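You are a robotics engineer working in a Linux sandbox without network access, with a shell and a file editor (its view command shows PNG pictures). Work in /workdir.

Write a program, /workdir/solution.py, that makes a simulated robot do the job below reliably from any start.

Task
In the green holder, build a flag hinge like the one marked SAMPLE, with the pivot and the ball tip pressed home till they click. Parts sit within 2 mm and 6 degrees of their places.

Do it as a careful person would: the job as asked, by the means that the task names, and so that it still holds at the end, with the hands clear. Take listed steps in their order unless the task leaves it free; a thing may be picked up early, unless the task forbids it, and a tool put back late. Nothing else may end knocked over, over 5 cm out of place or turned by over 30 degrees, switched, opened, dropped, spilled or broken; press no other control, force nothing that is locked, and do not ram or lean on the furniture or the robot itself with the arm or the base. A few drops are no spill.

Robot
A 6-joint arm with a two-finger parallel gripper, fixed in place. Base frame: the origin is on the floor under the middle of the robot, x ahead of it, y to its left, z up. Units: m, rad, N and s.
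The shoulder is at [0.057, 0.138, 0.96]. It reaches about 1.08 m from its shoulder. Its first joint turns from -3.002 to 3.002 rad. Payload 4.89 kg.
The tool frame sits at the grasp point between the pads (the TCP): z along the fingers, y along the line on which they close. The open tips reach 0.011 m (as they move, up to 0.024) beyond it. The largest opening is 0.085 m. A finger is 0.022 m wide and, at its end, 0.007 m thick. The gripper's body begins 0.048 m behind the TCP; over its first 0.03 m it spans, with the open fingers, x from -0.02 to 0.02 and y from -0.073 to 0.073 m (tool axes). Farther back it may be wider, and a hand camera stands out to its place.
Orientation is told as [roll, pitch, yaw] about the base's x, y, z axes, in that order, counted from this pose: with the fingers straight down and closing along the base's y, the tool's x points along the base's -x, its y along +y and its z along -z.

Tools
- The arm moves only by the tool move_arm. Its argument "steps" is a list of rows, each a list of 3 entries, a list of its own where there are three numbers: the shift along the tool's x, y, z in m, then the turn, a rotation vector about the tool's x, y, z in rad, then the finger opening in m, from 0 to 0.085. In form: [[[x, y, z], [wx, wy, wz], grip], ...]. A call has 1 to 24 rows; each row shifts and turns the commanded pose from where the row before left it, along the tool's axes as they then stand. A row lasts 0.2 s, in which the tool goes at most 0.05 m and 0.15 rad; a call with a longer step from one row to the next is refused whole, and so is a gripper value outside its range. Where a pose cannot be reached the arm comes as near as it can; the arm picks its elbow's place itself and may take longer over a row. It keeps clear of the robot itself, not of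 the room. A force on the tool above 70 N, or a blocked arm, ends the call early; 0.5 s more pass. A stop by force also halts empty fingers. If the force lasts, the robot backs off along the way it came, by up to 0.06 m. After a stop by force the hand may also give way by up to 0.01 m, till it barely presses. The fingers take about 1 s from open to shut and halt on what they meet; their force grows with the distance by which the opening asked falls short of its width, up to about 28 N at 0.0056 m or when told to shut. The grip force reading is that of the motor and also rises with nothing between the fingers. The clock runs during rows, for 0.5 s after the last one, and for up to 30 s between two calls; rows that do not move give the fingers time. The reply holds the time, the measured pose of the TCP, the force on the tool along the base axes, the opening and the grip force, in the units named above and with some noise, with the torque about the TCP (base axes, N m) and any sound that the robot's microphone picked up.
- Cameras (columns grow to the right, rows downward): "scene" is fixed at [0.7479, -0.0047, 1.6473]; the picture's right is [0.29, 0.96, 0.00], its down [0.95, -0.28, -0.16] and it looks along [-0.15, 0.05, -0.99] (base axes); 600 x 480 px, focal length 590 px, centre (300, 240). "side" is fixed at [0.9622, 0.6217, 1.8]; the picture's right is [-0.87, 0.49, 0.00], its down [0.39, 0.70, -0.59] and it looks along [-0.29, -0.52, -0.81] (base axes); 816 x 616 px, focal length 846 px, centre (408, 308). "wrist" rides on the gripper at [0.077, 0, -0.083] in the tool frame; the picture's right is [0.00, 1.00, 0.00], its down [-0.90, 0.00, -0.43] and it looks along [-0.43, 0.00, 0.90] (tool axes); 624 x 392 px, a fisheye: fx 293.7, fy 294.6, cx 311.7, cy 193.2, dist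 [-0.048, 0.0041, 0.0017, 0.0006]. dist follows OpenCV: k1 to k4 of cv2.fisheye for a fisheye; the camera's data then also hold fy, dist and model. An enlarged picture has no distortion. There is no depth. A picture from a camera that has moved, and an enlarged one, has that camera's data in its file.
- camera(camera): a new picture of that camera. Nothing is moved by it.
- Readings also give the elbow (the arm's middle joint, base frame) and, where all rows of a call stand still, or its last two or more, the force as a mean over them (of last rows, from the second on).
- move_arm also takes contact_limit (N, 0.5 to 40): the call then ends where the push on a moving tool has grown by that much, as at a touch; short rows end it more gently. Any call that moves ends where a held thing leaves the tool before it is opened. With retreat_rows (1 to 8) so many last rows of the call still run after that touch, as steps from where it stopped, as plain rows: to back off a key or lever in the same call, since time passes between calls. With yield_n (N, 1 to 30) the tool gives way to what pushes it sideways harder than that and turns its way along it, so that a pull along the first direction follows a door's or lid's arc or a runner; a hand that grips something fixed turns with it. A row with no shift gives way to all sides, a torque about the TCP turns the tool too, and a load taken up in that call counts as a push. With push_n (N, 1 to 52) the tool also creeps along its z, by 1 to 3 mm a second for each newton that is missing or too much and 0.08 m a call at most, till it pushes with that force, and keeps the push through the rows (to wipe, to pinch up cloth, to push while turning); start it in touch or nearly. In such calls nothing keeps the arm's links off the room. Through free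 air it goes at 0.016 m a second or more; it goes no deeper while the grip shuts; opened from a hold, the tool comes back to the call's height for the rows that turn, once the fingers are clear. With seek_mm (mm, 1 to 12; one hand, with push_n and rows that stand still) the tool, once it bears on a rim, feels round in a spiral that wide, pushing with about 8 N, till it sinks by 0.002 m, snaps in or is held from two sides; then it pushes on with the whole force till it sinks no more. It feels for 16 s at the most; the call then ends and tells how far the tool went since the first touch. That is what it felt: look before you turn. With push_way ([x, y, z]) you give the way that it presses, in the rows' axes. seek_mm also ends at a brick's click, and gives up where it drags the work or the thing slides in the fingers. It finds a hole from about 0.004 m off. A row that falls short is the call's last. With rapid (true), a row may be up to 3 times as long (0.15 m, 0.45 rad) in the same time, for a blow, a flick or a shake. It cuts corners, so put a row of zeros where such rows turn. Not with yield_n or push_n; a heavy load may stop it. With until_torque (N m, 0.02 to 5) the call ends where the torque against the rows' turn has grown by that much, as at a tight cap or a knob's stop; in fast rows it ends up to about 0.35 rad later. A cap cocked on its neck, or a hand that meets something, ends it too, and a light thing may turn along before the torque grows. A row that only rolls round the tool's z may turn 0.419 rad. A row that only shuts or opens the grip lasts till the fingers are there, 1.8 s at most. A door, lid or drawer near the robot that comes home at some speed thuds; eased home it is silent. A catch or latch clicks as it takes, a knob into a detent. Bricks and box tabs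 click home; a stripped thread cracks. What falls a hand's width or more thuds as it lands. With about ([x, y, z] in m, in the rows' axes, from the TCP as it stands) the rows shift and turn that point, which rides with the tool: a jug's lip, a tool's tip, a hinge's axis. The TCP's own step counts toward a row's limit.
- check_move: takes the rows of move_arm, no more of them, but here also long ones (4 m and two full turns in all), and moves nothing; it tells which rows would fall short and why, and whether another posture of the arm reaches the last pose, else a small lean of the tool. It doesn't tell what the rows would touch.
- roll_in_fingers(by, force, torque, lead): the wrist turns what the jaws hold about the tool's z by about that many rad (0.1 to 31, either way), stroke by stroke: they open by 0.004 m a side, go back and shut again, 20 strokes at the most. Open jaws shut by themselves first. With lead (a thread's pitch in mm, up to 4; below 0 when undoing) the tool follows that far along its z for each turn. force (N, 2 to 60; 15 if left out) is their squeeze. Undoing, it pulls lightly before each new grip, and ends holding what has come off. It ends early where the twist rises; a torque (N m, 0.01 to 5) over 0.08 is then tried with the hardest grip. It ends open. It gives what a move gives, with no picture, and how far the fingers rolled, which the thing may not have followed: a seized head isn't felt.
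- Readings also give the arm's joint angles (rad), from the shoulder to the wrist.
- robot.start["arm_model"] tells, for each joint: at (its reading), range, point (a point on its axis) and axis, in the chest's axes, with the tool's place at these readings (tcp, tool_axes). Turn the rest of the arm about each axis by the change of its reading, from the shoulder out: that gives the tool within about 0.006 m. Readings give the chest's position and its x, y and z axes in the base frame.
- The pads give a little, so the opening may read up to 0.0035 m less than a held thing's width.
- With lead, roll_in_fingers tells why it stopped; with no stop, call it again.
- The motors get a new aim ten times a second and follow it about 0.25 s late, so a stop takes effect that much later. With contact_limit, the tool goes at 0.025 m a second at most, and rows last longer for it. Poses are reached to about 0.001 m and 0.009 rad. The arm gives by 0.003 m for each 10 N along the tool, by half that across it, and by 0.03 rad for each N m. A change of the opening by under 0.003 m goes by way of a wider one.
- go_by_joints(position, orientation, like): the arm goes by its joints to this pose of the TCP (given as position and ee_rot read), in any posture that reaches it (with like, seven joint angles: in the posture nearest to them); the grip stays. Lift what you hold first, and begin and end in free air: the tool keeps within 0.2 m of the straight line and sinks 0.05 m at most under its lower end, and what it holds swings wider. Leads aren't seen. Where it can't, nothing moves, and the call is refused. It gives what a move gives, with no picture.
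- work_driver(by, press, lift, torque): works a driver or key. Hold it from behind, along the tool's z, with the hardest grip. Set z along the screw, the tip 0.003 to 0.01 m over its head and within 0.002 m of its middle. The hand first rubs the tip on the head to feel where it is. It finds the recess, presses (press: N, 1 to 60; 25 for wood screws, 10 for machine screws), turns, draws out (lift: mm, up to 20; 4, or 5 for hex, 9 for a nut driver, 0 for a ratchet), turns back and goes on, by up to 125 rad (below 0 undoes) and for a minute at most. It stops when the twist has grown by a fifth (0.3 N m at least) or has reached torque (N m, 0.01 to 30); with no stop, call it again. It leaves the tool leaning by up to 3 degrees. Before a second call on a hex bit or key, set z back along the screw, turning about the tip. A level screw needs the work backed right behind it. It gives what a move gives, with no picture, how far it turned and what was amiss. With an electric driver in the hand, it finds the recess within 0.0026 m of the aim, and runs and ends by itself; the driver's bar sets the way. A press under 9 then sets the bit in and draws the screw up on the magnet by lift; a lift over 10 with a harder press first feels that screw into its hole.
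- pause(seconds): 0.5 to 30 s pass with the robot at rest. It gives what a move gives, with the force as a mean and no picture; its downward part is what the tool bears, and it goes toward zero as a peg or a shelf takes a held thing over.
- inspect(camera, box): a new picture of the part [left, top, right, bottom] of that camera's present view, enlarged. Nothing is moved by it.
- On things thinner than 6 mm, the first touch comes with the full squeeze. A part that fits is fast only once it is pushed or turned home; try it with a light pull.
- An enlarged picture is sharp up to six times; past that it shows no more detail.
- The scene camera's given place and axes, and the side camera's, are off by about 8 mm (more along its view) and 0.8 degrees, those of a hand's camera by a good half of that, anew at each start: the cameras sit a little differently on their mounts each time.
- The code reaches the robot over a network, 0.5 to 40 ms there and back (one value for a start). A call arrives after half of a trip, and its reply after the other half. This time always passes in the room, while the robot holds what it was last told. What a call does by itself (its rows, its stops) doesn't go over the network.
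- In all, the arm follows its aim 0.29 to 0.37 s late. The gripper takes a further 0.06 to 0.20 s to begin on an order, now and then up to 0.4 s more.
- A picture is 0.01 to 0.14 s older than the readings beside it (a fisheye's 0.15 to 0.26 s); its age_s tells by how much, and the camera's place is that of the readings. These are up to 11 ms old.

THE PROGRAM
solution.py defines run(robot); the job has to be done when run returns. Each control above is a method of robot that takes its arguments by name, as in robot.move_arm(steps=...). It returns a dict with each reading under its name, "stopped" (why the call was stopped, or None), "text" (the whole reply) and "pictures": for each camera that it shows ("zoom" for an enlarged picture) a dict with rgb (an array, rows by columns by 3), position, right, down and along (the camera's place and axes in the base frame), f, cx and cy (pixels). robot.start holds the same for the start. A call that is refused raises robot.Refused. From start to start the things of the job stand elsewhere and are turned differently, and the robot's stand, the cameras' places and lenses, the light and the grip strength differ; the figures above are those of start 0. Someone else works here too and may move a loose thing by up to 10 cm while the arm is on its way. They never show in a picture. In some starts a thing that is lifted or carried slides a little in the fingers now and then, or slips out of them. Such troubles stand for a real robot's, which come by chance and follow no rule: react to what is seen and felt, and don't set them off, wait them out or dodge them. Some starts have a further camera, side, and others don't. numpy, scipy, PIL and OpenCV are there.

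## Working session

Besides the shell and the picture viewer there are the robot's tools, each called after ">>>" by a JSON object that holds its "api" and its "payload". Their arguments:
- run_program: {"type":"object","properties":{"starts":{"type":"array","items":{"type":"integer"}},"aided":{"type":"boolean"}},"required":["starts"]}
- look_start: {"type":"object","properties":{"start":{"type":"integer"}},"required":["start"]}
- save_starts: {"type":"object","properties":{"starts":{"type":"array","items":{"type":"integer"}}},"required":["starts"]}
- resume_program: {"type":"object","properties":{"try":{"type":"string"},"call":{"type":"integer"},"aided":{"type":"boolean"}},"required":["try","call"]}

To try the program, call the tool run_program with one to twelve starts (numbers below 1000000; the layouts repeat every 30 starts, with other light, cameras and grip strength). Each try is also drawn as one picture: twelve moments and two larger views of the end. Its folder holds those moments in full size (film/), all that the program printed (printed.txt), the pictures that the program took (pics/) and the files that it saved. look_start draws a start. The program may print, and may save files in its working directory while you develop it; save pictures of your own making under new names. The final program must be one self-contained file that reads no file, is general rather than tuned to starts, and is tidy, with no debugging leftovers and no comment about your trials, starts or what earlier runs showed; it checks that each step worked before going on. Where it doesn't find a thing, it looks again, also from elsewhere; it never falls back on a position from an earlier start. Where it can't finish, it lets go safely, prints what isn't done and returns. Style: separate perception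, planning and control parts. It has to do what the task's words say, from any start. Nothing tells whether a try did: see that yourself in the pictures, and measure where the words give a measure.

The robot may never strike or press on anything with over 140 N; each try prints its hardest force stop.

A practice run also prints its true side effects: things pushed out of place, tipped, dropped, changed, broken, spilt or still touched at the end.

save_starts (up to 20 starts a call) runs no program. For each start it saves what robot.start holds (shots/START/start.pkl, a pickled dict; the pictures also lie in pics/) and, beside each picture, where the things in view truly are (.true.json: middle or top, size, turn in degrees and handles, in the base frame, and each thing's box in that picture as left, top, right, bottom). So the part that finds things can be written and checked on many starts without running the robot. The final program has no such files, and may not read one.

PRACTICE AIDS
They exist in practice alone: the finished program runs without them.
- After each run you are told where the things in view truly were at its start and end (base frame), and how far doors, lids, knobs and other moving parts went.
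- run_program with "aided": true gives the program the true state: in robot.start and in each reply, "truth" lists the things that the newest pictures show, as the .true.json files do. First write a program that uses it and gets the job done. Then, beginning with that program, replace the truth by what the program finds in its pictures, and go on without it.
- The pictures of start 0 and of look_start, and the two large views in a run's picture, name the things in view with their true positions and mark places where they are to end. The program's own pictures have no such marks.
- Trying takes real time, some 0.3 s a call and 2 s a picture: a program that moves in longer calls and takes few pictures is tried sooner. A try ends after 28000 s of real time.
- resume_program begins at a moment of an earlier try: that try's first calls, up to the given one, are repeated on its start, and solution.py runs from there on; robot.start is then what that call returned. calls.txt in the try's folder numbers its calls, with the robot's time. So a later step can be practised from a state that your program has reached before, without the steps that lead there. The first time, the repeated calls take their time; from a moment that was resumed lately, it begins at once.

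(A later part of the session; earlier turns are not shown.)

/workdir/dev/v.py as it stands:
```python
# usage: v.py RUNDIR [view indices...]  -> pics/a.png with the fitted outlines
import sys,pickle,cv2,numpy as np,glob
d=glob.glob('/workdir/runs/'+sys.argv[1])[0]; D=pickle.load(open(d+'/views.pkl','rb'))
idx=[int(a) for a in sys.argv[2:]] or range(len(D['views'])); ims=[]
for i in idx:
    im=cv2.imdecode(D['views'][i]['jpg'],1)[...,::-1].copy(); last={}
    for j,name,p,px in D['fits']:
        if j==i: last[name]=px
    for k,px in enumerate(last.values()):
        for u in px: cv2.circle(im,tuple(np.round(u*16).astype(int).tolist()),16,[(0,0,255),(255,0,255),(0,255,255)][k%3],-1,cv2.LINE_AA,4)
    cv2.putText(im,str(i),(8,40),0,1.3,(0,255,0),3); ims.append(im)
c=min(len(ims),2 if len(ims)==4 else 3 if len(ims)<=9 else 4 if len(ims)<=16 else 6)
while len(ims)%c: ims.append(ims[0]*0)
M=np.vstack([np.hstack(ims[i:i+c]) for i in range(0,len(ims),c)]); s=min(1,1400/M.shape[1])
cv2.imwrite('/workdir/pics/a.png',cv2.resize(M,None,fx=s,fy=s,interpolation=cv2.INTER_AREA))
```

```bash
cd /workdir; grep -vE "^   #[0-9]+ view" runs/018_start10/log.txt | cut -c1-200 | sed -n 1,260p | grep -vE "^   #.* \[[0-9]+\]  p" | head -150
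```

```text
> take_bearings
> clear_hand
> find_holder
< find_holder 3s
> calibrate holder [918.9, 128.7, 750.0] ax [-0.0, 0.001, 1.0] yaw -90.2 q 0.77
      mount [  3.69  -5.25 -12.16] [-0.17  0.16 -0.19] holder [909.9, 134.9, 758.7] ax [-0.0, 0.002, 1.0] yaw -90.1 q 0.63
< calibrate 5s
> take_stock
> search
       holder [909.9, 134.9, 758.7] ax [-0.0, 0.002, 1.0] yaw -90.1 q 0.63
       sample [1031.4, 10.2, 748.4] ax [0.01, -0.008, 1.0] yaw -89.5 q 0.63
       parts board [882.6, 336.8, 752.2] ax [-0.0, 0.001, 1.0] yaw -107.3 q 0.89
       peg board [893.5, -90.5, 751.6] ax [0.0, 0.001, 1.0] yaw -90.2 q 0.92
       long wing [779.6, 78.3, 752.1] ax [-0.064, 0.022, 0.998] yaw 159.3 q 0.84
       short wing [739.3, -14.0, 751.3] ax [-0.0, 0.005, 1.0] yaw -107.8 q 0.76
       pivot [919.1, 362.3, 763.4] ax [-0.016, -0.003, 1.0] yaw -107.3 q 0.74
       ball race [861.7, 343.5, 771.7] ax [0.002, 0.001, 1.0] yaw -104.6 q 0.80
       washer [847.9, 299.6, 772.5] ax [-0.001, -0.0, 1.0] yaw -109.3 q 0.91
       washer [875.2, 387.1, 772.7] ax [-0.002, -0.001, 1.0] yaw -116.5 q 0.83
       ball tip [909.5, 314.2, 761.5] ax [0.0, 0.001, 1.0] yaw -112.2 q 0.65
< search 31s
< take_stock 32s
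< take_bearings 41s
> add_next
> approach short wing [739.3, -14.0, 751.3] ax [-0.0, 0.005, 1.0] yaw -107.8 q 0.76
      plan goal cost 0.00 snug False tool z [0.0, -0.0, -1.0] y [-0.95, 0.31, -0.0] 0.3s
> check_surroundings
      find_again [13]  short wing [739.2, -14.1, 750.9] ax [-0.002, -0.002, 1.0] yaw -108.0 q 0.83 moved [-0.1, -0.1, -0.4] 0deg
      find_again [14]  short wing [739.4, -14.0, 750.1] ax [-0.001, -0.001, 1.0] yaw -108.0 q 0.91 moved [0.0, -0.0, -1.2] 0deg
      find_again [14, 15]  short wing [739.4, -13.9, 750.2] ax [-0.002, -0.003, 1.0] yaw -108.0 q 0.88 moved [0.1, 0.1, 0.1] 0deg
< approach 8s
> pick_up short wing [739.4, -13.9, 750.2] ax [-0.002, -0.003, 1.0] yaw -108.0 q 0.76
   #37 t105.6 [12] push_n=5 p[739.6, -13.9, 802.0] F[0.19, -0.04, -0.13] w0.0322 g0.0  
   #38 t106.8 [3] push_n=2.5 p[739.8, -14.1, 799.7] F[-0.1, -0.18, -0.07] w0.0322 g0.1  
   #39 t107.8 [2] push_n=2.5 p[739.8, -14.0, 797.7] F[0.36, -0.31, -0.01] w0.0322 g0.0  
   #40 t108.9 [2] push_n=2.5 p[739.7, -14.0, 795.5] F[0.16, -0.13, 0.0] w0.0322 g0.1  
> set_down
> line_up
DROP 0 row 9 of 14 [0.882 0.11  0.926]
!! dropped for a test
Mishap: dropped for a test.
> take_bearings
> clear_hand
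> review
      find_over [16, 17] NONE short wing [913.9, 138.4, 761.9] ax [-0.406, -0.032, 0.913] yaw -90.9 q 0.26 moved [4.1, 3.5, 3.2] 24deg
< review 9s
> take_stock
> search
> look_closer short wing [942.7, 292.6, 770.6] ax [-0.905, -0.426, 0.0] yaw 115.2 q 0.50
      find_again [23, 24, 25]  short wing [902.3, 272.7, 770.2] ax [0.882, 0.472, -0.003] yaw 118.2 q 0.60 moved [-0.1, -0.0, 0.5] 0deg
< look_closer 33s
       holder [909.9, 134.9, 758.7] ax [-0.0, 0.002, 1.0] yaw -90.1 q 0.63
       sample [1031.4, 10.2, 748.4] ax [0.01, -0.008, 1.0] yaw -89.5 q 0.63
       parts board [883.1, 336.7, 751.3] ax [-0.003, -0.001, 1.0] yaw -107.2 q 0.80
       peg board [893.7, -90.7, 751.5] ax [-0.0, -0.0, 1.0] yaw -90.1 q 0.91
       long wing [779.1, 78.2, 752.7] ax [-0.06, 0.021, 0.998] yaw 159.3 q 0.78
       short wing [902.3, 272.7, 770.2] ax [0.882, 0.472, -0.003] yaw 118.2 q 0.60
       pivot [919.8, 362.1, 761.9] ax [-0.01, -0.0, 1.0] yaw -107.2 q 0.67
       ball race [862.4, 343.5, 770.6] ax [0.002, 0.001, 1.0] yaw -101.3 q 0.80
       washer [848.5, 299.5, 771.2] ax [-0.001, -0.001, 1.0] yaw -92.7 q 0.88
       washer [876.1, 387.3, 770.9] ax [-0.002, -0.001, 1.0] yaw -116.7 q 0.83
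       ball tip [902.8, 337.5, 761.3] ax [0.002, -0.001, 1.0] yaw -110.1 q 0.63
< search 67s
< take_stock 68s
< take_bearings 77s
> add_next
> approach short wing [902.3, 272.7, 770.2] ax [0.882, 0.472, -0.003] yaw 118.2 q 0.60
      plan bench cost 0.30 snug False tool z [0.14, -0.26, -0.96] y [-0.88, -0.47, 0.0] 20.2s
> check_surroundings
      find_again [26]  parts board [882.8, 337.7, 751.0] ax [0.0, -0.002, 1.0] yaw -107.2 q 0.89 moved [-0.3, 1.0, -0.3] 0deg
      find_again [26]  short wing [902.2, 272.9, 769.6] ax [0.882, 0.472, -0.014] yaw 118.3 q 0.90 moved [-0.1, 0.1, -0.6] 1deg
      find_again [26]  pivot [918.6, 365.6, 761.5] ax [0.002, -0.024, 1.0] yaw -107.2 q 0.77 moved [-1.2, 3.5, -0.4] 2deg
      find_again [26]  ball race [860.9, 345.2, 769.3] ax [-0.001, 0.001, 1.0] yaw -101.3 q 0.93 moved [-1.5, 1.7, -1.3] 0deg
      find_again [26]  washer [846.7, 300.9, 767.5] ax [0.0, -0.001, 1.0] yaw -94.1 q 0.78 moved [-1.9, 1.5, -3.7] 1deg
      find_again [26]  washer [874.6, 390.0, 768.3] ax [0.0, -0.001, 1.0] yaw -117.1 q 0.74 moved [-1.5, 2.7, -2.7] 0deg
      find_again [26]  ball tip [902.1, 339.0, 759.4] ax [0.0, 0.001, 1.0] yaw -110.1 q 0.83 moved [-0.7, 1.5, -1.9] 0deg
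< check_surroundings 4s
      find_again [27]  short wing [902.1, 272.9, 769.7] ax [0.882, 0.471, -0.011] yaw 118.2 q 0.89 moved [-0.2, 0.2, -0.4] 1deg
      find_again [27, 28]  short wing [902.1, 272.8, 769.9] ax [0.883, 0.47, -0.003] yaw 118.1 q 0.87 moved [-0.1, -0.1, 0.2] 0deg
< approach 29s
> pick_up short wing [902.1, 272.8, 769.9] ax [0.883, 0.47, -0.003] yaw 118.1 q 0.60
   #73 t238.8 [9] push_n=5 p[920.0, 287.5, 789.3] F[-0.02, -0.05, -0.08] w0.0584 g0.0  
   #74 t239.8 [2] push_n=2.5 p[919.8, 287.5, 787.5] F[0.13, 0.0, -0.24] w0.0584 g0.0  
   #75 t240.9 [2] push_n=2.5 p[920.0, 286.5, 785.3] F[0.47, -0.09, -0.41] w0.0584 g0.1  
> set_down
> line_up
> measure_held
      find_held [29]  short wing [773.8, 244.8, 793.8] ax [-0.705, -0.709, -0.017] yaw -44.6 q 0.88 moved [0.3, 0.4, 1.0] 1deg
   #83 t258.9 [3] push_n=5 p[760.4, 226.5, 776.2] F[-0.02, -0.1, -1.0] w0.0461 g37.2  
   #84 t259.9 [2] push_n=2.5 p[759.9, 226.2, 776.0] F[0.5, 0.56, 1.35] w0.0461 g37.7  
> release short wing [773.0, 244.6, 760.6] ax [-0.707, -0.707, 0.0] yaw -45.0 q 0.00
< add_next 31s
> add_next
> approach short wing [773.0, 244.6, 760.6] ax [-0.707, -0.707, 0.0] yaw -45.0 q 0.00
      plan bench cost 2.29 snug True tool z [0.53, 0.09, -0.85] y [-0.66, 0.66, -0.34] 3.6s
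> check_surroundings
      find_again [30]  parts board [881.7, 336.6, 750.8] ax [-0.001, -0.002, 1.0] yaw -107.2 q 0.95 moved [-1.4, -0.1, -0.5] 0deg
      find_again [30]  ball race [866.6, 347.5, 768.3] ax [0.0, 0.001, 1.0] yaw -101.5 q 0.82 moved [4.2, 4.0, -2.4] 0deg
      find_again [30]  washer [850.1, 301.2, 769.4] ax [0.002, 0.001, 1.0] yaw -92.8 q 0.76 moved [1.5, 1.8, -1.8] 0deg
      find_again [30]  ball tip [903.6, 338.7, 759.9] ax [-0.0, 0.0, 1.0] yaw -110.1 q 0.79 moved [0.7, 1.3, -1.4] 0deg
      find_again [30]  short wing [774.0, 245.1, 759.0] ax [-0.713, -0.701, -0.01] yaw -45.4 q 0.88 moved [1.1, 0.5, -1.6] 1deg
      find_again [31]  short wing [773.6, 245.0, 759.3] ax [-0.711, -0.703, -0.006] yaw -45.3 q 0.93 moved [0.6, 0.4, -1.3] 0deg
      plan bench cost 3.20 snug True tool z [0.5, 0.12, -0.86] y [-0.67, 0.68, -0.3] 3.4s
      find_again [31, 32]  short wing [773.2, 244.9, 759.8] ax [-0.711, -0.703, -0.006] yaw -45.3 q 0.85 moved [-0.4, -0.1, 0.5] 0deg
< approach 16s
> pick_up short wing [773.2, 244.9, 759.8] ax [-0.711, -0.703, -0.006] yaw -45.3 q 0.00
   #94 t292.2 [12] push_n=5 p[736.7, 219.5, 788.9] F[0.21, 0.02, -0.12] w0.0245 g0.0  
   #95 t293.4 [3] push_n=5 p[738.4, 220.5, 785.0] F[-0.11, 0.05, -0.08] w0.0245 g0.1  
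   #96 t294.4 [2] push_n=2.5 p[739.9, 220.1, 783.8] F[0.15, 0.15, 0.03] w0.0245 g0.0  
   #97 t295.5 [2] push_n=2.5 p[740.7, 220.5, 782.0] F[-0.06, 0.24, 0.1] w0.0245 g0.1  
   #98 t296.5 [2] push_n=2.5 p[740.7, 220.8, 780.9] F[0.08, 0.13, 0.17] w0.0245 g0.0  
> set_down
> line_up
> measure_held
      find_held [33]  short wing [753.8, 223.6, 781.6] ax [-0.006, 0.001, 1.0] yaw -29.5 q 0.74 moved [1.0, -0.7, -0.6] 0deg
   #105 t310.4 [3] push_n=5 p[756.1, 248.5, 792.7] F[-0.02, -0.1, -1.33] w0.0199 g37.5  
   #106 t311.4 [2] push_n=2.5 p[756.0, 248.5, 791.2] F[0.41, -0.02, -1.42] w0.0199 g37.8  
   #107 t312.4 [2] push_n=2.5 p[756.3, 248.5, 790.5] F[-0.02, 0.02, -0.17] w0.0199 g37.3  
   #108 t313.5 [2] push_n=2.5 p[756.3, 248.6, 790.4] F[0.49, -0.06, 1.18] w0.0199 g38.0  
> release short wing [753.5, 224.6, 750.7] ax [0.0, 0.0, 1.0] yaw -30.0 q 0.00
< add_next 18s
> add_next
> approach short wing [753.5, 224.6, 750.7] ax [0.0, 0.0, 1.0] yaw -30.0 q 0.00
      plan goal cost 0.00 snug False tool z [0.0, 0.0, -1.0] y [0.5, 0.87, 0.0] 0.2s
> check_surroundings
      find_again [34]  short wing [754.1, 225.7, 750.6] ax [-0.003, 0.004, 1.0] yaw -30.4 q 0.88 moved [0.6, 1.2, -0.1] 0deg
      find_again [35]  short wing [754.6, 225.4, 748.5] ax [0.003, 0.0, 1.0] yaw -30.3 q 0.96 moved [1.1, 0.8, -2.2] 0deg
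      find_again [35, 36]  short wing [754.4, 225.5, 750.2] ax [-0.003, 0.003, 1.0] yaw -30.3 q 0.90 moved [-0.2, 0.2, 1.7] 0deg
< approach 8s
> pick_up short wing [754.4, 225.5, 750.2] ax [-0.003, 0.003, 1.0] yaw -30.3 q 0.00
   #118 t336.9 [11] push_n=5 p[754.8, 225.1, 800.7] F[0.18, 0.13, -0.01] w0.0323 g0.1  
   #119 t338.0 [2] push_n=2.5 p[754.8, 225.3, 798.8] F[-0.1, 0.06, -0.03] w0.0323 g0.0  
   #120 t339.0 [2] push_n=2.5 p[754.8, 225.3, 796.7] F[0.04, 0.11, -0.24] w0.0323 g0.1  
> set_down
> line_up
!! the arm was stopped on its way: stopped in row 15: the held thing left the tool; the commanded pose is now the measured one
Mishap: the arm was stopped on its way: stopped in row 15: the held thing left the tool; the commanded pose is now the measured one.
> take_bearings
> clear_hand
> review
      find_over [37, 38] NONE short wing [913.8, 136.9, 761.2] ax [-0.397, 0.0, 0.918] yaw -92.1 q 0.27 moved [3.9, 2.0, 2.6] 24deg
< review 8s
> take_stock
> search
       holder [909.9, 134.9, 758.7] ax [-0.0, 0.002, 1.0] yaw -90.1 q 0.63
       sample [1031.4, 10.2, 748.4] ax [0.01, -0.008, 1.0] yaw -89.5 q 0.63
       parts board [882.3, 336.7, 752.1] ax [0.0, 0.001, 1.0] yaw -107.3 q 0.92
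       peg board [893.6, -90.7, 751.3] ax [-0.001, 0.001, 1.0] yaw -90.2 q 0.93
       long wing [779.6, 78.2, 751.7] ax [-0.063, 0.022, 0.998] yaw 159.2 q 0.82
       short wing [793.8, 247.9, 761.0] ax [0.963, 0.269, 0.026] yaw -74.1 q 0.79
```

View /workdir/runs/018_start10/film.png

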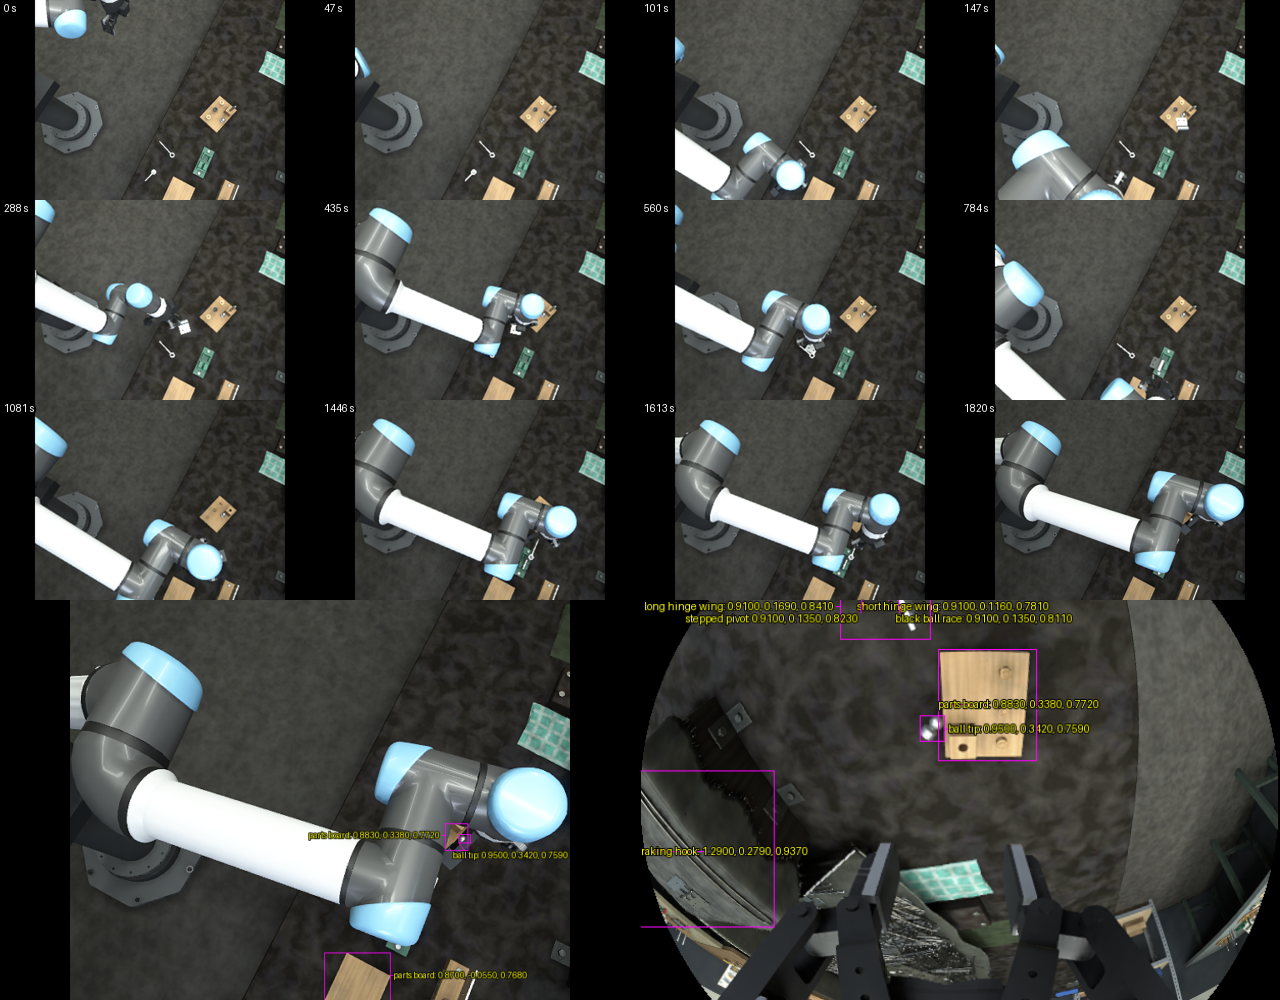

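```bash
cd /workdir; grep -H "is not where it was" runs/*/log.txt | grep '!!' | cut -c1-120; echo; grep -H "held thing left" runs/*/log.txt | grep '^[^ ]*   #' | cut -c1-150
```

```text
runs/014_start11/log.txt:!! the ball tip is not where it was
runs/014_start21/log.txt:!! the long wing is not where it was
runs/015_start3/log.txt:!! the ball race is not where it was
runs/018_start13/log.txt:!! the long wing is not where it was

runs/014_start21/log.txt:   #39 t105.3 [7]  p[842.4, -34.8, 822.1] F[-0.1, 0.16, 0.41] w0.0 g17.6 stopped in row 7: the held thing left the tool; the 
runs/014_start21/log.txt:   #144 t333.8 [7]  p[755.6, 182.3, 828.1] F[0.19, 0.02, 0.16] w0.0 g16.2 stopped in row 7: the held thing left the tool; the
runs/015_start21/log.txt:   #213 t415.0 [14]  p[905.5, 221.6, 908.3] F[1.3, -1.6, 2.1] w0.0 g18.0 stopped in row 9: the held thing left the tool; the 
runs/015_start4/log.txt:   #197 t376.0 [14]  p[832.9, -291.0, 924.9] F[0.2, 1.4, 2.1] w0.0001 g31.1 stopped in row 7: the held thing left the tool; th
runs/016_start1/log.txt:   #213 t424.2 [11]  p[909.2, 34.5, 934.5] F[1.02, -0.42, 1.09] w0.0 g24.8 stopped in row 11: the held thing left the tool; th
runs/017_start6/log.txt:   #43 t99.9 [24]  p[825.4, -278.0, 923.4] F[-0.2, 1.0, -0.7] w0.0002 g17.6 stopped in row 8: the held thing left the tool; th
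runs/017_start6/log.txt:   #74 t180.9 [7]  p[796.6, -252.8, 813.6] F[0.08, 0.13, 0.01] w0.0 g18.5 stopped in row 7: the held thing left the tool; the 
runs/018_start10/log.txt:   #123 t346.7 [20]  p[894.3, 142.5, 928.3] F[0.4, 0.4, -1.3] w0.0 g27.6 stopped in row 15: the held thing left the tool; the
runs/018_start10/log.txt:   #180 t498.6 [24]  p[779.8, 220.4, 922.3] F[0.2, 0.3, 0.2] w0.0 g30.9 stopped in row 24: the held thing left the tool; the 
runs/018_start10/log.txt:   #238 t679.7 [20]  p[908.0, 135.3, 928.6] F[0.9, 0.0, 0.0] w0.0001 g30.8 stopped in row 16: the held thing left the tool; t
runs/018_start10/log.txt:   #455 t1203.8 [24]  p[773.1, 134.7, 913.0] F[0.3, -1.6, 0.3] w0.0001 g26.8 stopped in row 24: the held thing left the tool;
runs/018_start10/log.txt:   #597 t1542.1 [24]  p[900.6, 223.4, 916.7] F[-0.2, 0.2, -0.6] w0.0002 g31.0 stopped in row 15: the held thing left the tool
runs/018_start14/log.txt:   #150 t383.6 [14]  p[906.9, 110.8, 894.9] F[-0.3, 0.0, 0.7] w0.0 g16.5 stopped in row 1: the held thing left the tool; the 
runs/018_start14/log.txt:   #408 t967.5 [24]  p[822.4, -68.1, 907.0] F[-0.7, 0.8, 0.3] w0.0001 g17.2 stopped in row 9: the held thing left the tool; t
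```

```bash
cd /workdir; grep -vE "^   #[0-9]+ view" runs/018_start13/log.txt | cut -c1-200 | grep -A40 "approach long wing" | head -120
```

```text
> approach long wing [958.9, -160.9, 750.2] ax [-0.004, 0.062, 0.998] yaw 83.7 q 0.86
      plan goal cost 0.82 snug False tool z [0.16, 0.19, -0.97] y [0.85, -0.53, 0.04] 0.7s
   #224 t518.5 [19]  p[939.4, -180.9, 902.5] F[-0.15, -0.06, 0.15] w0.0522 g0.1  
> check_surroundings
      find_again [57]  long wing [958.6, -158.7, 746.9] ax [-0.01, 0.019, 1.0] yaw 83.7 q 0.93 moved [-0.3, 2.2, -3.3] 2deg
      find_again [58]  long wing [958.3, -158.7, 746.6] ax [-0.003, 0.021, 1.0] yaw 83.7 q 1.00 moved [-0.6, 2.2, -3.6] 2deg
      plan goal cost 0.82 snug False tool z [0.16, 0.23, -0.96] y [0.85, -0.53, 0.01] 0.5s
   #227 t523.7 [5]  p[950.2, -171.1, 830.3] F[0.21, 0.15, -0.63] w0.0522 g0.0  
      find_again [58, 59] NONE long wing [957.7, -160.3, 747.5] ax [0.002, 0.055, 0.998] yaw 83.7 q 0.44 moved [-0.6, -1.7, 0.9] 2deg
!! the long wing is not where it was
Mishap: the long wing is not where it was.
> take_bearings
> clear_hand
   #229 t528.2 [4]  p[950.2, -171.1, 830.4] F[-0.11, 0.18, 0.14] w0.0622 g0.0  
   #230 t530.5 [8]  p[948.6, -171.5, 911.2] F[-0.19, 0.09, 0.33] w0.0622 g0.0  
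> review
   #231 t534.7 [17]  p[935.5, 138.4, 978.6] F[-0.34, 0.14, -0.01] w0.0622 g0.0  
   #233 t539.2 [18]  p[936.1, 99.7, 978.3] F[0.11, -0.12, 0.06] w0.0622 g0.1  
      find_over [60, 61] NONE long wing [954.3, 88.3, 818.5] ax [-0.335, 0.03, 0.942] yaw 90.6 q 0.16 moved [-5.9, 3.4, 1.5] 20deg
< review 9s
> take_stock
   #235 t550.8 [12]  p[693.0, 310.3, 1129.4] F[-0.82, 0.09, 0.12] w0.0622 g0.0  
   #237 t553.3 [8]  p[745.3, 148.4, 1130.2] F[0.3, -0.43, -0.12] w0.0622 g0.0  
   #239 t555.7 [8]  p[761.5, -17.0, 1126.5] F[0.13, -0.44, 0.03] w0.0622 g0.1  
   #241 t558.2 [8]  p[738.0, -183.1, 1129.3] F[-0.2, -0.22, -0.26] w0.0622 g0.1  
   #243 t560.7 [8]  p[677.8, -345.2, 1130.0] F[-0.18, -0.43, 0.18] w0.0622 g0.2  
> search
       holder [960.3, 84.7, 757.1] ax [-0.002, 0.003, 1.0] yaw -89.9 q 0.76
       parts board [821.7, 219.3, 749.1] ax [0.001, 0.002, 1.0] yaw -87.9 q 0.95
       peg board [868.3, -77.4, 748.8] ax [0.001, 0.0, 1.0] yaw -96.9 q 0.94
       long wing [958.4, -160.9, 751.0] ax [-0.005, 0.064, 0.998] yaw 83.7 q 0.86
       ball tip [849.6, 190.2, 760.2] ax [0.002, 0.0, 1.0] yaw -88.0 q 0.87
       short wing [960.3, 84.7, 757.1] ax [-0.002, 0.003, 1.0] yaw -89.9 q 0.00
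       pivot [960.3, 84.7, 769.1] ax [-0.002, 0.003, 1.0] yaw -89.9 q 0.00
       washer [960.2, 84.8, 803.1] ax [-0.002, 0.003, 1.0] yaw -89.9 q 0.00
       ball race [960.2, 84.8, 806.1] ax [-0.002, 0.003, 1.0] yaw -89.9 q 0.00
       washer [960.2, 84.8, 814.1] ax [-0.002, 0.003, 1.0] yaw -89.9 q 0.00
< search 22s
< take_stock 23s
< take_bearings 31s
> add_next
> approach long wing [958.4, -160.9, 751.0] ax [-0.005, 0.064, 0.998] yaw 83.7 q 0.86
      plan goal cost 0.82 snug False tool z [0.16, 0.19, -0.97] y [-0.85, 0.53, -0.04] 0.8s
   #245 t587.0 [15]  p[936.7, -182.7, 903.5] F[0.59, -0.16, 0.03] w0.0525 g0.0  
> check_surroundings
      find_again [67]  long wing [958.5, -159.6, 748.9] ax [0.003, 0.058, 0.998] yaw 83.8 q 0.94 moved [0.1, 1.3, -2.1] 1deg
      find_again [68]  long wing [958.4, -159.6, 749.0] ax [0.003, 0.058, 0.998] yaw 83.8 q 0.95 moved [0.1, 1.2, -2.0] 1deg
   #248 t592.6 [5]  p[949.2, -167.3, 834.2] F[0.44, 0.19, -0.37] w0.0525 g0.0  
      find_again [68, 69]  long wing [958.4, -159.8, 749.3] ax [0.004, 0.059, 0.998] yaw 83.8 q 0.93 moved [-0.1, -0.1, 0.3] 0deg
< approach 8s
> pick_up long wing [958.4, -159.8, 749.3] ax [0.004, 0.059, 0.998] yaw 83.8 q 0.86
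   #250 t597.5 [4]  p[952.0, -166.4, 825.2] F[0.14, 0.12, -0.2] w0.0324 g0.0  
   #251 t600.6 [12] push_n=5 p[956.1, -161.2, 801.0] F[0.1, -0.04, 0.04] w0.0324 g0.0  
   #252 t601.9 [3] push_n=2.5 p[956.2, -161.2, 797.9] F[0.04, -0.04, 0.11] w0.0324 g0.1  
   #253 t603.0 [2] push_n=2.5 p[957.2, -160.2, 795.9] F[0.06, 0.23, 0.04] w0.0324 g0.0  
   #254 t604.9 [4]  p[957.2, -160.2, 795.9] F[-0.17, -0.02, 0.18] w0.02 g40.4  
   #255 t607.0 [7]  p[956.2, -161.1, 830.1] F[-0.02, -0.19, -1.44] w0.02 g40.8  
> set_down
> line_up
   #256 t609.8 [10]  p[958.5, 44.0, 949.4] F[0.3, -0.2, 0.2] w0.0253 g0.0  
DROP 5 row 7 of 12 [ 0.957 -0.057  0.938]
!! dropped for a test
Mishap: dropped for a test.
> take_bearings
> clear_hand
   #257 t611.5 [4]  p[958.5, 44.0, 948.5] F[0.09, -0.2, 0.02] w0.0353 g0.1  
> review
   #258 t613.9 [8]  p[936.8, 101.1, 979.0] F[-0.53, 0.32, 0.13] w0.0353 g0.1  
   #260 t618.5 [18]  p[935.0, 139.8, 978.2] F[0.16, -0.13, 0.05] w0.0353 g0.0  
      find_over [70, 71] NONE long wing [960.6, 85.2, 817.1] ax [-0.011, -0.001, 1.0] yaw 124.6 q 0.13 moved [0.4, 0.3, 0.0] 34deg
< review 9s
> take_stock
   #262 t630.3 [13]  p[657.3, 385.0, 1130.0] F[-0.64, 0.13, 0.25] w0.0353 g0.1  
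   #264 t632.8 [8]  p[724.3, 229.6, 1127.6] F[0.28, -0.31, 0.14] w0.0353 g0.0  
   #266 t635.4 [8]  p[756.5, 66.3, 1127.2] F[0.06, -0.62, 0.13] w0.0353 g0.2  
   #268 t637.9 [8]  p[752.9, -100.9, 1131.8] F[0.25, -0.5, 0.14] w0.0353 g0.1  
   #270 t640.5 [8]  p[711.0, -268.7, 1129.1] F[0.05, -0.57, 0.09] w0.0353 g0.2  
> search
> look_closer long wing [968.3, 97.7, 766.8] ax [-0.032, -0.274, 0.961] yaw -96.7 q 0.31
   #272 t666.1 [17]  p[942.8, 83.3, 896.5] F[0.22, 0.02, 0.06] w0.0353 g0.0  
   #274 t670.3 [16]  p[950.0, 57.2, 900.9] F[-0.25, 0.06, -0.02] w0.0353 g0.1  
   #276 t673.9 [13]  p[944.9, 32.5, 898.4] F[0.27, 0.27, 0.02] w0.0353 g0.1  
--
> approach long wing [967.1, -16.1, 759.2] ax [0.895, 0.445, 0.0] yaw 116.5 q 0.78
!! there is no way to take hold of the long wing
Mishap: there is no way to take hold of the long wing.
> take_bearings
> clear_hand
   #278 t705.6 [4]  p[945.0, 32.5, 898.5] F[0.0, -0.1, 0.12] w0.045 g0.1  
   #279 t707.1 [4]  p[945.0, 32.4, 912.9] F[-0.13, -0.03, -0.25] w0.045 g0.1  
> review
   #280 t709.2 [7]  p[935.9, 99.1, 977.4] F[0.01, -0.02, 0.23] w0.045 g0.0  
   #282 t713.8 [18]  p[936.2, 138.4, 980.0] F[-0.03, -0.22, 0.04] w0.045 g0.1  
      find_over [80, 81] NONE long wing [956.1, 79.0, 814.2] ax [-0.331, -0.015, 0.943] yaw 91.1 q 0.19 moved [-4.0, -5.9, -2.9] 19deg
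< review 11s
> take_stock
   #284 t727.7 [12]  p[694.2, 307.5, 1128.7] F[-0.82, 0.11, 0.01] w0.045 g0.1  
   #286 t730.2 [8]  p[745.3, 151.4, 1129.6] F[0.01, -0.52, 0.01] w0.045 g0.1  
   #288 t732.8 [8]  p[759.4, -16.3, 1128.9] F[0.17, -0.28, -0.2] w0.045 g0.1  
   #290 t735.3 [8]  p[736.8, -183.7, 1128.4] F[-0.22, -0.5, 0.03] w0.045 g0.0  
   #292 t737.8 [8]  p[677.4, -344.5, 1127.9] F[-0.08, -0.19, 0.0] w0.045 g0.0  
> search
> look_closer long wing [928.9, -44.2, 766.8] ax [0.119, 0.249, 0.961] yaw 64.5 q 0.20
   #294 t764.4 [18]  p[937.8, 1.4, 902.6] F[-0.1, 0.22, -0.08] w0.045 g0.0  
   #296 t767.6 [11]  p[932.7, -9.6, 900.7] F[-0.01, 0.06, -0.1] w0.045 g0.1  
   #298 t770.7 [11]  p[937.2, -20.3, 901.9] F[0.09, 0.1, 0.31] w0.045 g0.1  
      find_again [87, 88, 89]  long wing [967.2, -16.2, 758.7] ax [0.896, 0.443, 0.0] yaw 116.3 q 0.88 moved [0.0, -0.0, -0.1] 0deg
< look_closer 27s
       holder [960.3, 84.7, 757.1] ax [-0.002, 0.003, 1.0] yaw -89.9 q 0.76
       parts board [821.9, 219.2, 748.9] ax [0.001, 0.001, 1.0] yaw -87.9 q 0.96
       peg board [868.2, -77.6, 749.2] ax [0.002, 0.001, 1.0] yaw -96.9 q 0.94
       long wing [967.2, -16.2, 758.7] ax [0.896, 0.443, 0.0] yaw 116.3 q 0.88
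       ball tip [850.0, 190.1, 759.6] ax [0.002, 0.001, 1.0] yaw -87.9 q 0.87
       short wing [960.3, 84.7, 757.1] ax [-0.002, 0.003, 1.0] yaw -89.9 q 0.00
       pivot [960.3, 84.7, 769.1] ax [-0.002, 0.003, 1.0] yaw -89.9 q 0.00
       washer [960.2, 84.8, 803.1] ax [-0.002, 0.003, 1.0] yaw -89.9 q 0.00
       ball race [960.2, 84.8, 806.1] ax [-0.002, 0.003, 1.0] yaw -89.9 q 0.00
       washer [960.2, 84.8, 814.1] ax [-0.002, 0.003, 1.0] yaw -89.9 q 0.00
< search 52s
< take_stock 53s
```

```bash
cd /workdir; python dev/v.py runs/018_start13 58 59 68 69; for r in 014_start11 014_start21 015_start3; do echo == $r; grep -B8 -m1 "!! the .* is not where it was" runs/$r/log.txt | cut -c1-170; done
```

```text
== 014_start11
> approach washer [741.8, 71.6, 766.3] ax [-0.001, 0.0, 1.0] yaw -84.4 q 0.95
      plan goal cost 0.00 snug False tool z [0.0, -0.0, -1.0] y [-0.99, 0.16, -0.0] 5.1s
   #144 t310.3 [11]  p[741.3, 71.7, 873.2] F[0.38, -0.09, -0.36] w0.0525 g0.0  
   #145 view 37
> check_surroundings
      fit [37] parts board [769.5, 113.6, 750.1] ax [-0.0, -0.002, 1.0] yaw -99.0 q 0.99 moved [-0.1, 0.0, -0.0]
      fit [37] washer [740.8, 73.5, 766.1] ax [-0.0, -0.001, 1.0] yaw -84.4 q 0.79 moved [-0.0, -0.1, 0.7]
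      fit [37] ball tip [784.8, 111.1, 757.0] ax [-0.0, 0.0, 1.0] yaw -99.0 q 0.26 moved [-0.5, -0.3, 0.4]
!! the ball tip is not where it was
== 014_start21
< take_stock 22s
> add_next
> approach short wing [751.6, 192.4, 749.7] ax [-0.01, -0.0, 1.0] yaw -68.4 q 0.76
      plan goal cost 0.00 snug False tool z [0.01, 0.0, -1.0] y [0.93, 0.37, 0.01] 0.1s
   #161 t384.5 [20]  p[750.7, 192.7, 899.7] F[0.16, 0.23, -0.03] w0.0519 g0.1  
   #162 view 51
> check_surroundings
      fit [51] long wing [686.6, 0.2, 751.8] ax [0.042, 0.052, 0.998] yaw 36.0 q 0.51 moved [0.4, -1.0, 0.3]
!! the long wing is not where it was
== 015_start3
> add_next
> approach washer [694.5, 70.5, 771.0] ax [0.0, -0.001, 1.0] yaw -106.7 q 0.89
      plan goal cost 0.00 snug False tool z [-0.0, 0.0, -1.0] y [0.73, 0.69, 0.0] 1.7s
   #188 t370.9 [9]  p[694.6, 69.3, 879.1] F[0.35, -0.12, -0.15] w0.0522 g0.0  
   #189 view 46
> check_surroundings
      find_again [46]  parts board [712.9, 22.3, 750.4] ax [0.002, 0.001, 1.0] yaw -95.0 q 0.88 moved [0.5, -0.1, -0.1] 0deg
      find_again [46] NONE ball race [691.2, 23.5, 769.6] ax [0.001, -0.001, 1.0] yaw -93.0 q 0.95 moved [0.8, -1.1, -1.7] 0deg
!! the ball race is not where it wasTraceback (most recent call last):
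  File "/workdir/dev/v.py", line 3, in <module>
    d=glob.glob('/workdir/runs/'+sys.argv[1])[0]; D=pickle.load(open(d+'/views.pkl','rb'))
      ~~~~~~~~~~~~~~~~~~~~~~~~~~~~~~~~~~~~~~~^^^
IndexError: list index out of range
```

View /workdir/pics/a.png

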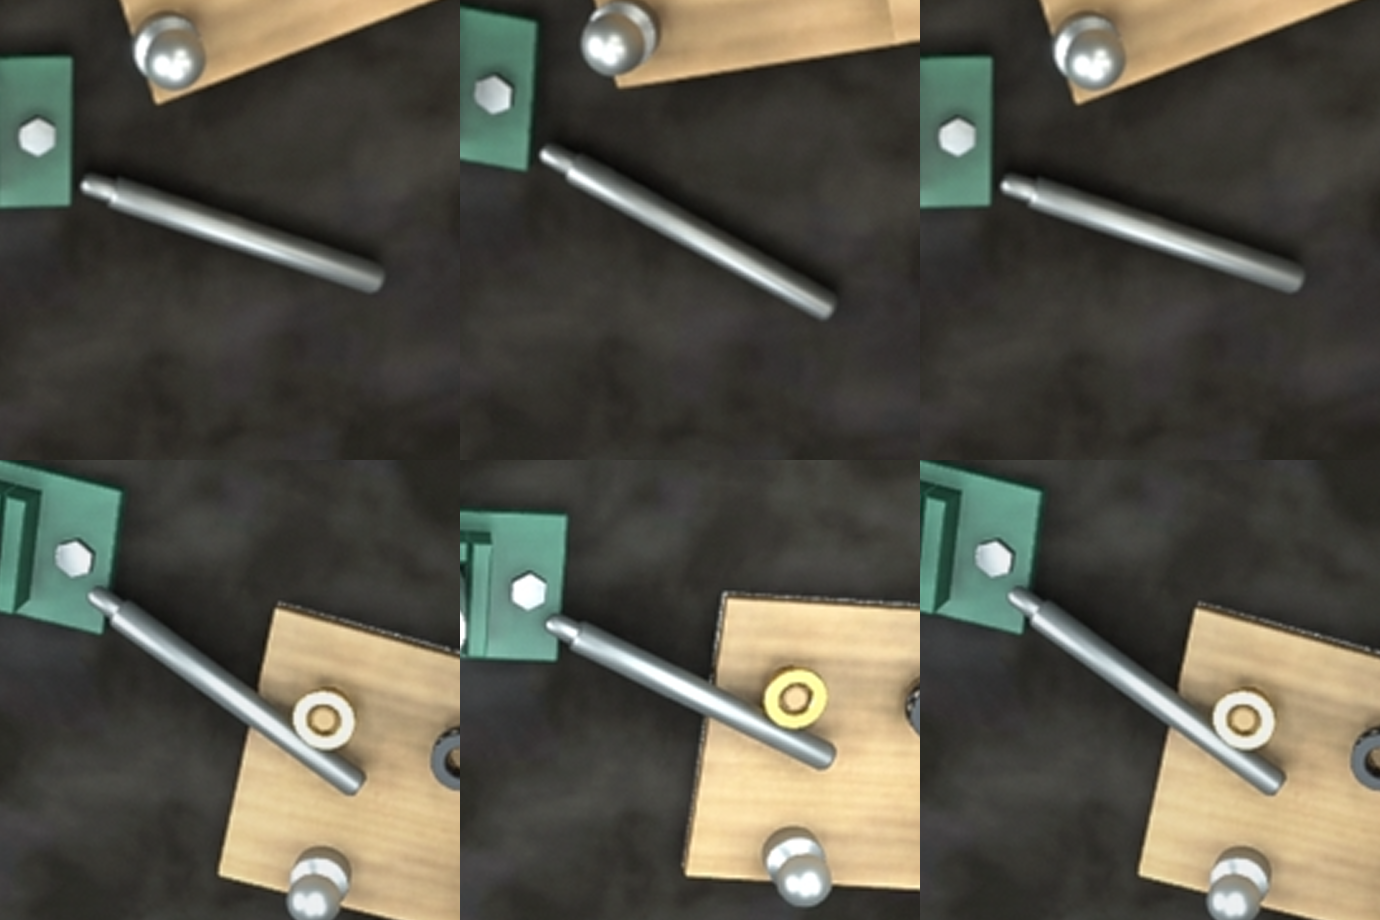

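```bash
cd /workdir; python dev/v.py 018_start13 58 59 68 69; cat dev/v.py dev/lib.py
```

```text
# usage: v.py RUNDIR [view indices...]  -> pics/a.png with the fitted outlines
import sys,pickle,cv2,numpy as np,glob
d=glob.glob('/workdir/runs/'+sys.argv[1])[0]; D=pickle.load(open(d+'/views.pkl','rb'))
idx=[int(a) for a in sys.argv[2:]] or range(len(D['views'])); ims=[]
for i in idx:
    im=cv2.imdecode(D['views'][i]['jpg'],1)[...,::-1].copy(); last={}
    for j,name,p,px in D['fits']:
        if j==i: last[name]=px
    for k,px in enumerate(last.values()):
        for u in px: cv2.circle(im,tuple(np.round(u*16).astype(int).tolist()),16,[(0,0,255),(255,0,255),(0,255,255)][k%3],-1,cv2.LINE_AA,4)
    cv2.putText(im,str(i),(8,40),0,1.3,(0,255,0),3); ims.append(im)
c=min(len(ims),2 if len(ims)==4 else 3 if len(ims)<=9 else 4 if len(ims)<=16 else 6)
while len(ims)%c: ims.append(ims[0]*0)
M=np.vstack([np.hstack(ims[i:i+c]) for i in range(0,len(ims),c)]); s=min(1,1400/M.shape[1])
cv2.imwrite('/workdir/pics/a.png',cv2.resize(M,None,fx=s,fy=s,interpolation=cv2.INTER_AREA))
import glob,pickle,time,sys,json,re
for _f in sorted(glob.glob('/workdir/dev/s[0-9][0-9]_*.py')): exec(compile(open(_f).read(),_f,'exec'))
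np.set_printoptions(suppress=True,linewidth=170,precision=3)
def draw(v,bodies,k=1,others=()):
    im=cv2.resize(v.rgb,None,fx=k,fy=k,interpolation=cv2.INTER_CUBIC)
    for b in bodies:
        for u in v.outline(b,others)[1]: cv2.circle(im,tuple(np.round(((u+.5)*k-.5)*16).astype(int).tolist()),14,(255,0,0),-1,cv2.LINE_AA,4)
    return im
def sheet(ims,cols,name='/workdir/pics/a.png',scale=1):
    ims=list(ims)
    while len(ims)%cols: ims.append(ims[0]*0)
    M=np.vstack([np.hstack(ims[i:i+cols]) for i in range(0,len(ims),cols)]); cv2.imwrite(name,cv2.resize(M,None,fx=scale,fy=scale,interpolation=cv2.INTER_AREA)[...,::-1])
def show(b): return f"{b.shape.name} {np.round(b.at*1e3,2)} axis {np.round(b.pose[:3,2],3)} yaw {np.degrees(heading(b.pose[:3,0])):.1f} q {b.quality:.2f}"
def views_of(run):
    D=pickle.load(open(glob.glob('/workdir/runs/'+run)[0]+'/views.pkl','rb')); m=Mount(); m.pose=D['mount']
    class L(dict):
        def __missing__(s,i):
            z=D['views'][i]; s[i]=View(dict(z,rgb=cv2.imdecode(z['jpg'],1)),z['tool'],z['w'],m); return s[i]
    F={}
    for j,name,p,px in D['fits']: F[j,name]=p
    return L(),F
def crop(v,point,half,bodies=(),out=470,others=()):
    u=v.project(np.array(point)); h=half*v.scale(point); k=out/(2*h)
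    im=cv2.warpAffine(v.rgb,np.array([[k,0,out/2-k*u[0]],[0,k,out/2-k*u[1]]]),(out,out),flags=cv2.INTER_CUBIC)
    for b in bodies:
        for p in v.outline(b,others)[1]: cv2.circle(im,tuple(np.round(((p-u)*k+out/2)*16).astype(int).tolist()),18,(255,0,0),-1,cv2.LINE_AA,4)
    return im
```

View /workdir/pics/a.png

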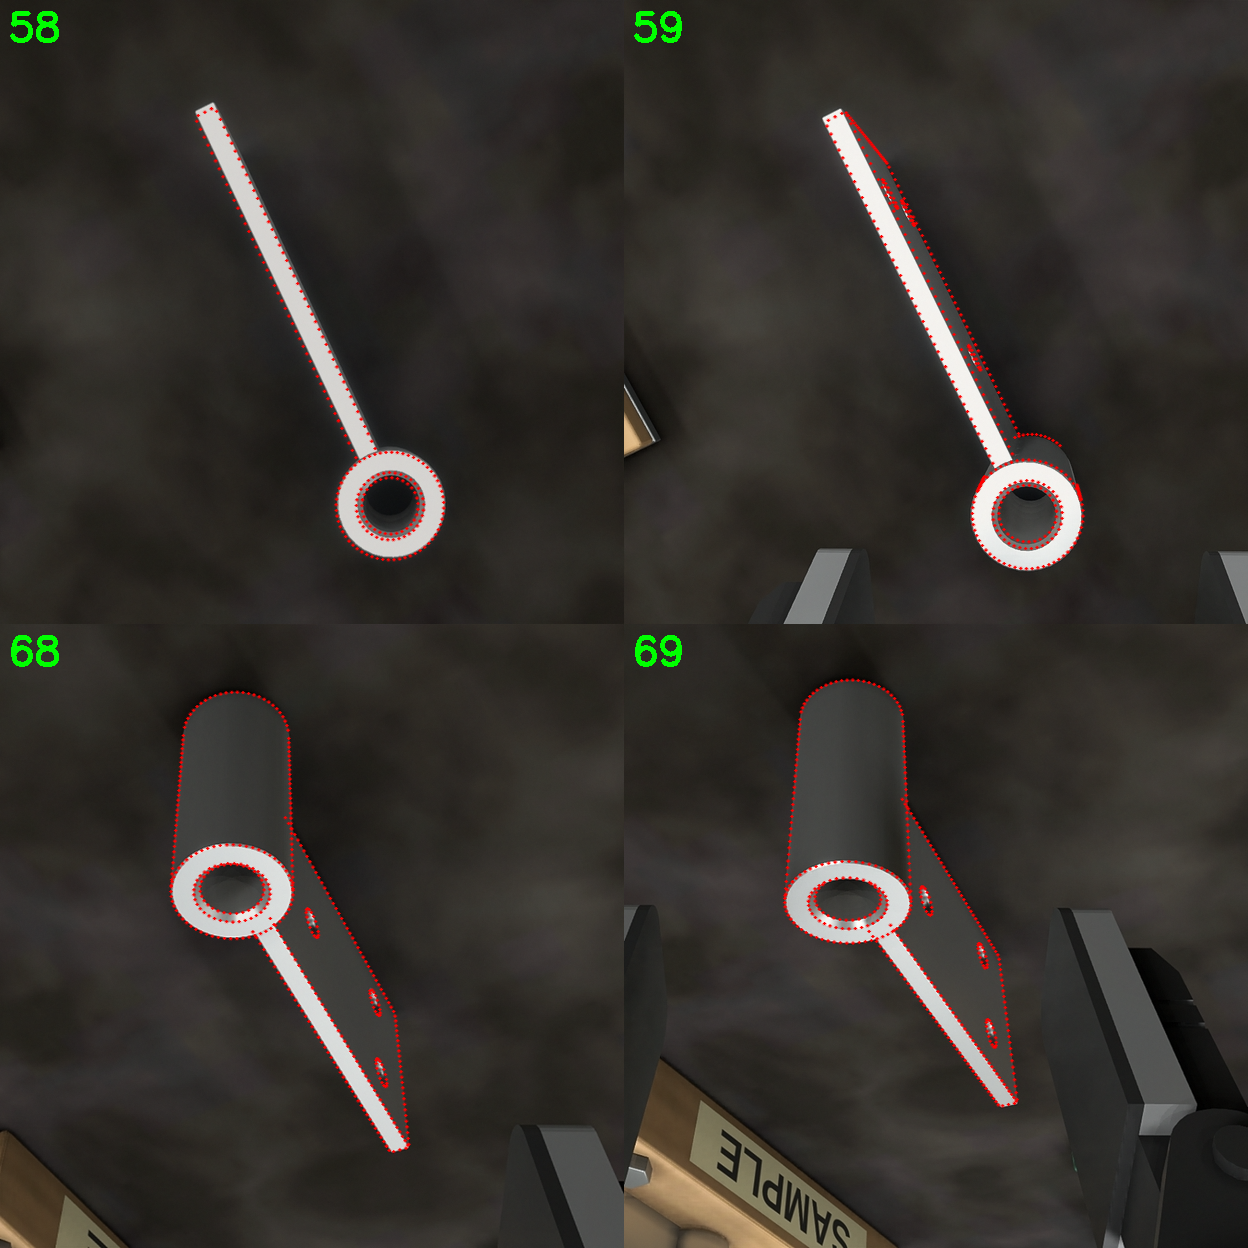

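```bash
cd /workdir; grep -H "find_held" runs/01[5-8]*/log.txt | sed -E 's/ ax \[[^]]*\]//; s/runs\///; s/log.txt: +//' | awk '{print}' | grep -E "moved.*[^0-9]([2-9]|[1-9][0-9])\.[0-9][],]| ([3-9]|[1-9][0-9])deg" | cut -c1-160; echo; grep -c "find_held" runs/01[5-8]*/log.txt
```

```text
015_start3/find_held [16]  short wing [810.2, -64.1, 804.2] yaw -112.0 q 0.74 moved [0.1, -0.9, -0.8] 22deg
015_start3/find_held [17]  short wing [809.9, -67.1, 807.7] yaw -102.4 q 0.83 moved [0.0, 0.0, 0.0] 13deg
015_start3/find_held [18]  short wing [810.4, -66.0, 807.3] yaw -98.6 q 0.84 moved [0.0, 0.0, -0.1] 9deg
015_start3/find_held [19]  short wing [809.6, -65.6, 806.4] yaw -86.4 q 0.83 moved [0.0, 0.0, -0.1] 4deg
015_start3/find_held [21]  short wing [809.8, -64.7, 807.3] yaw -94.6 q 0.84 moved [0.4, -0.4, -0.0] 5deg
015_start3/find_held [22]  short wing [809.5, -66.3, 805.7] yaw -85.9 q 0.86 moved [-0.0, 0.1, 0.1] 4deg
015_start3/find_held [24]  short wing [810.5, -65.6, 804.9] yaw -85.1 q 0.81 moved [0.2, -0.2, -0.0] 5deg
015_start3/find_held [25]  short wing [810.8, -64.8, 806.9] yaw -99.0 q 0.81 moved [0.4, -0.4, -0.1] 9deg
015_start4/find_held [20]  short wing [810.1, -63.7, 804.4] yaw -90.4 q 0.85 moved [-0.1, 1.9, -0.0] 4deg
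016_start1/find_held [62]  ball tip [909.6, 32.3, 906.0] yaw 163.4 q 0.82 moved [0.7, -1.9, 0.2] 4deg
018_start10/find_held [82]  short wing [782.1, 193.2, 781.7] yaw -116.5 q 0.79 moved [-0.5, 0.8, -0.4] 4deg
018_start14/find_held [103]  ball tip [820.5, -54.8, 791.2] yaw -40.8 q 0.83 moved [-0.4, 0.3, -0.8] 5deg

runs/015_start12/log.txt:7
runs/015_start21/log.txt:8
runs/015_start3/log.txt:20
runs/015_start4/log.txt:8
runs/016_start1/log.txt:8
runs/016_start5/log.txt:7
runs/017_start6/log.txt:2
runs/017_start7/log.txt:1
runs/017_start8/log.txt:2
runs/017_start9/log.txt:1
runs/018_start10/log.txt:15
runs/018_start13/log.txt:6
runs/018_start14/log.txt:10
runs/018_start15/log.txt:0
```

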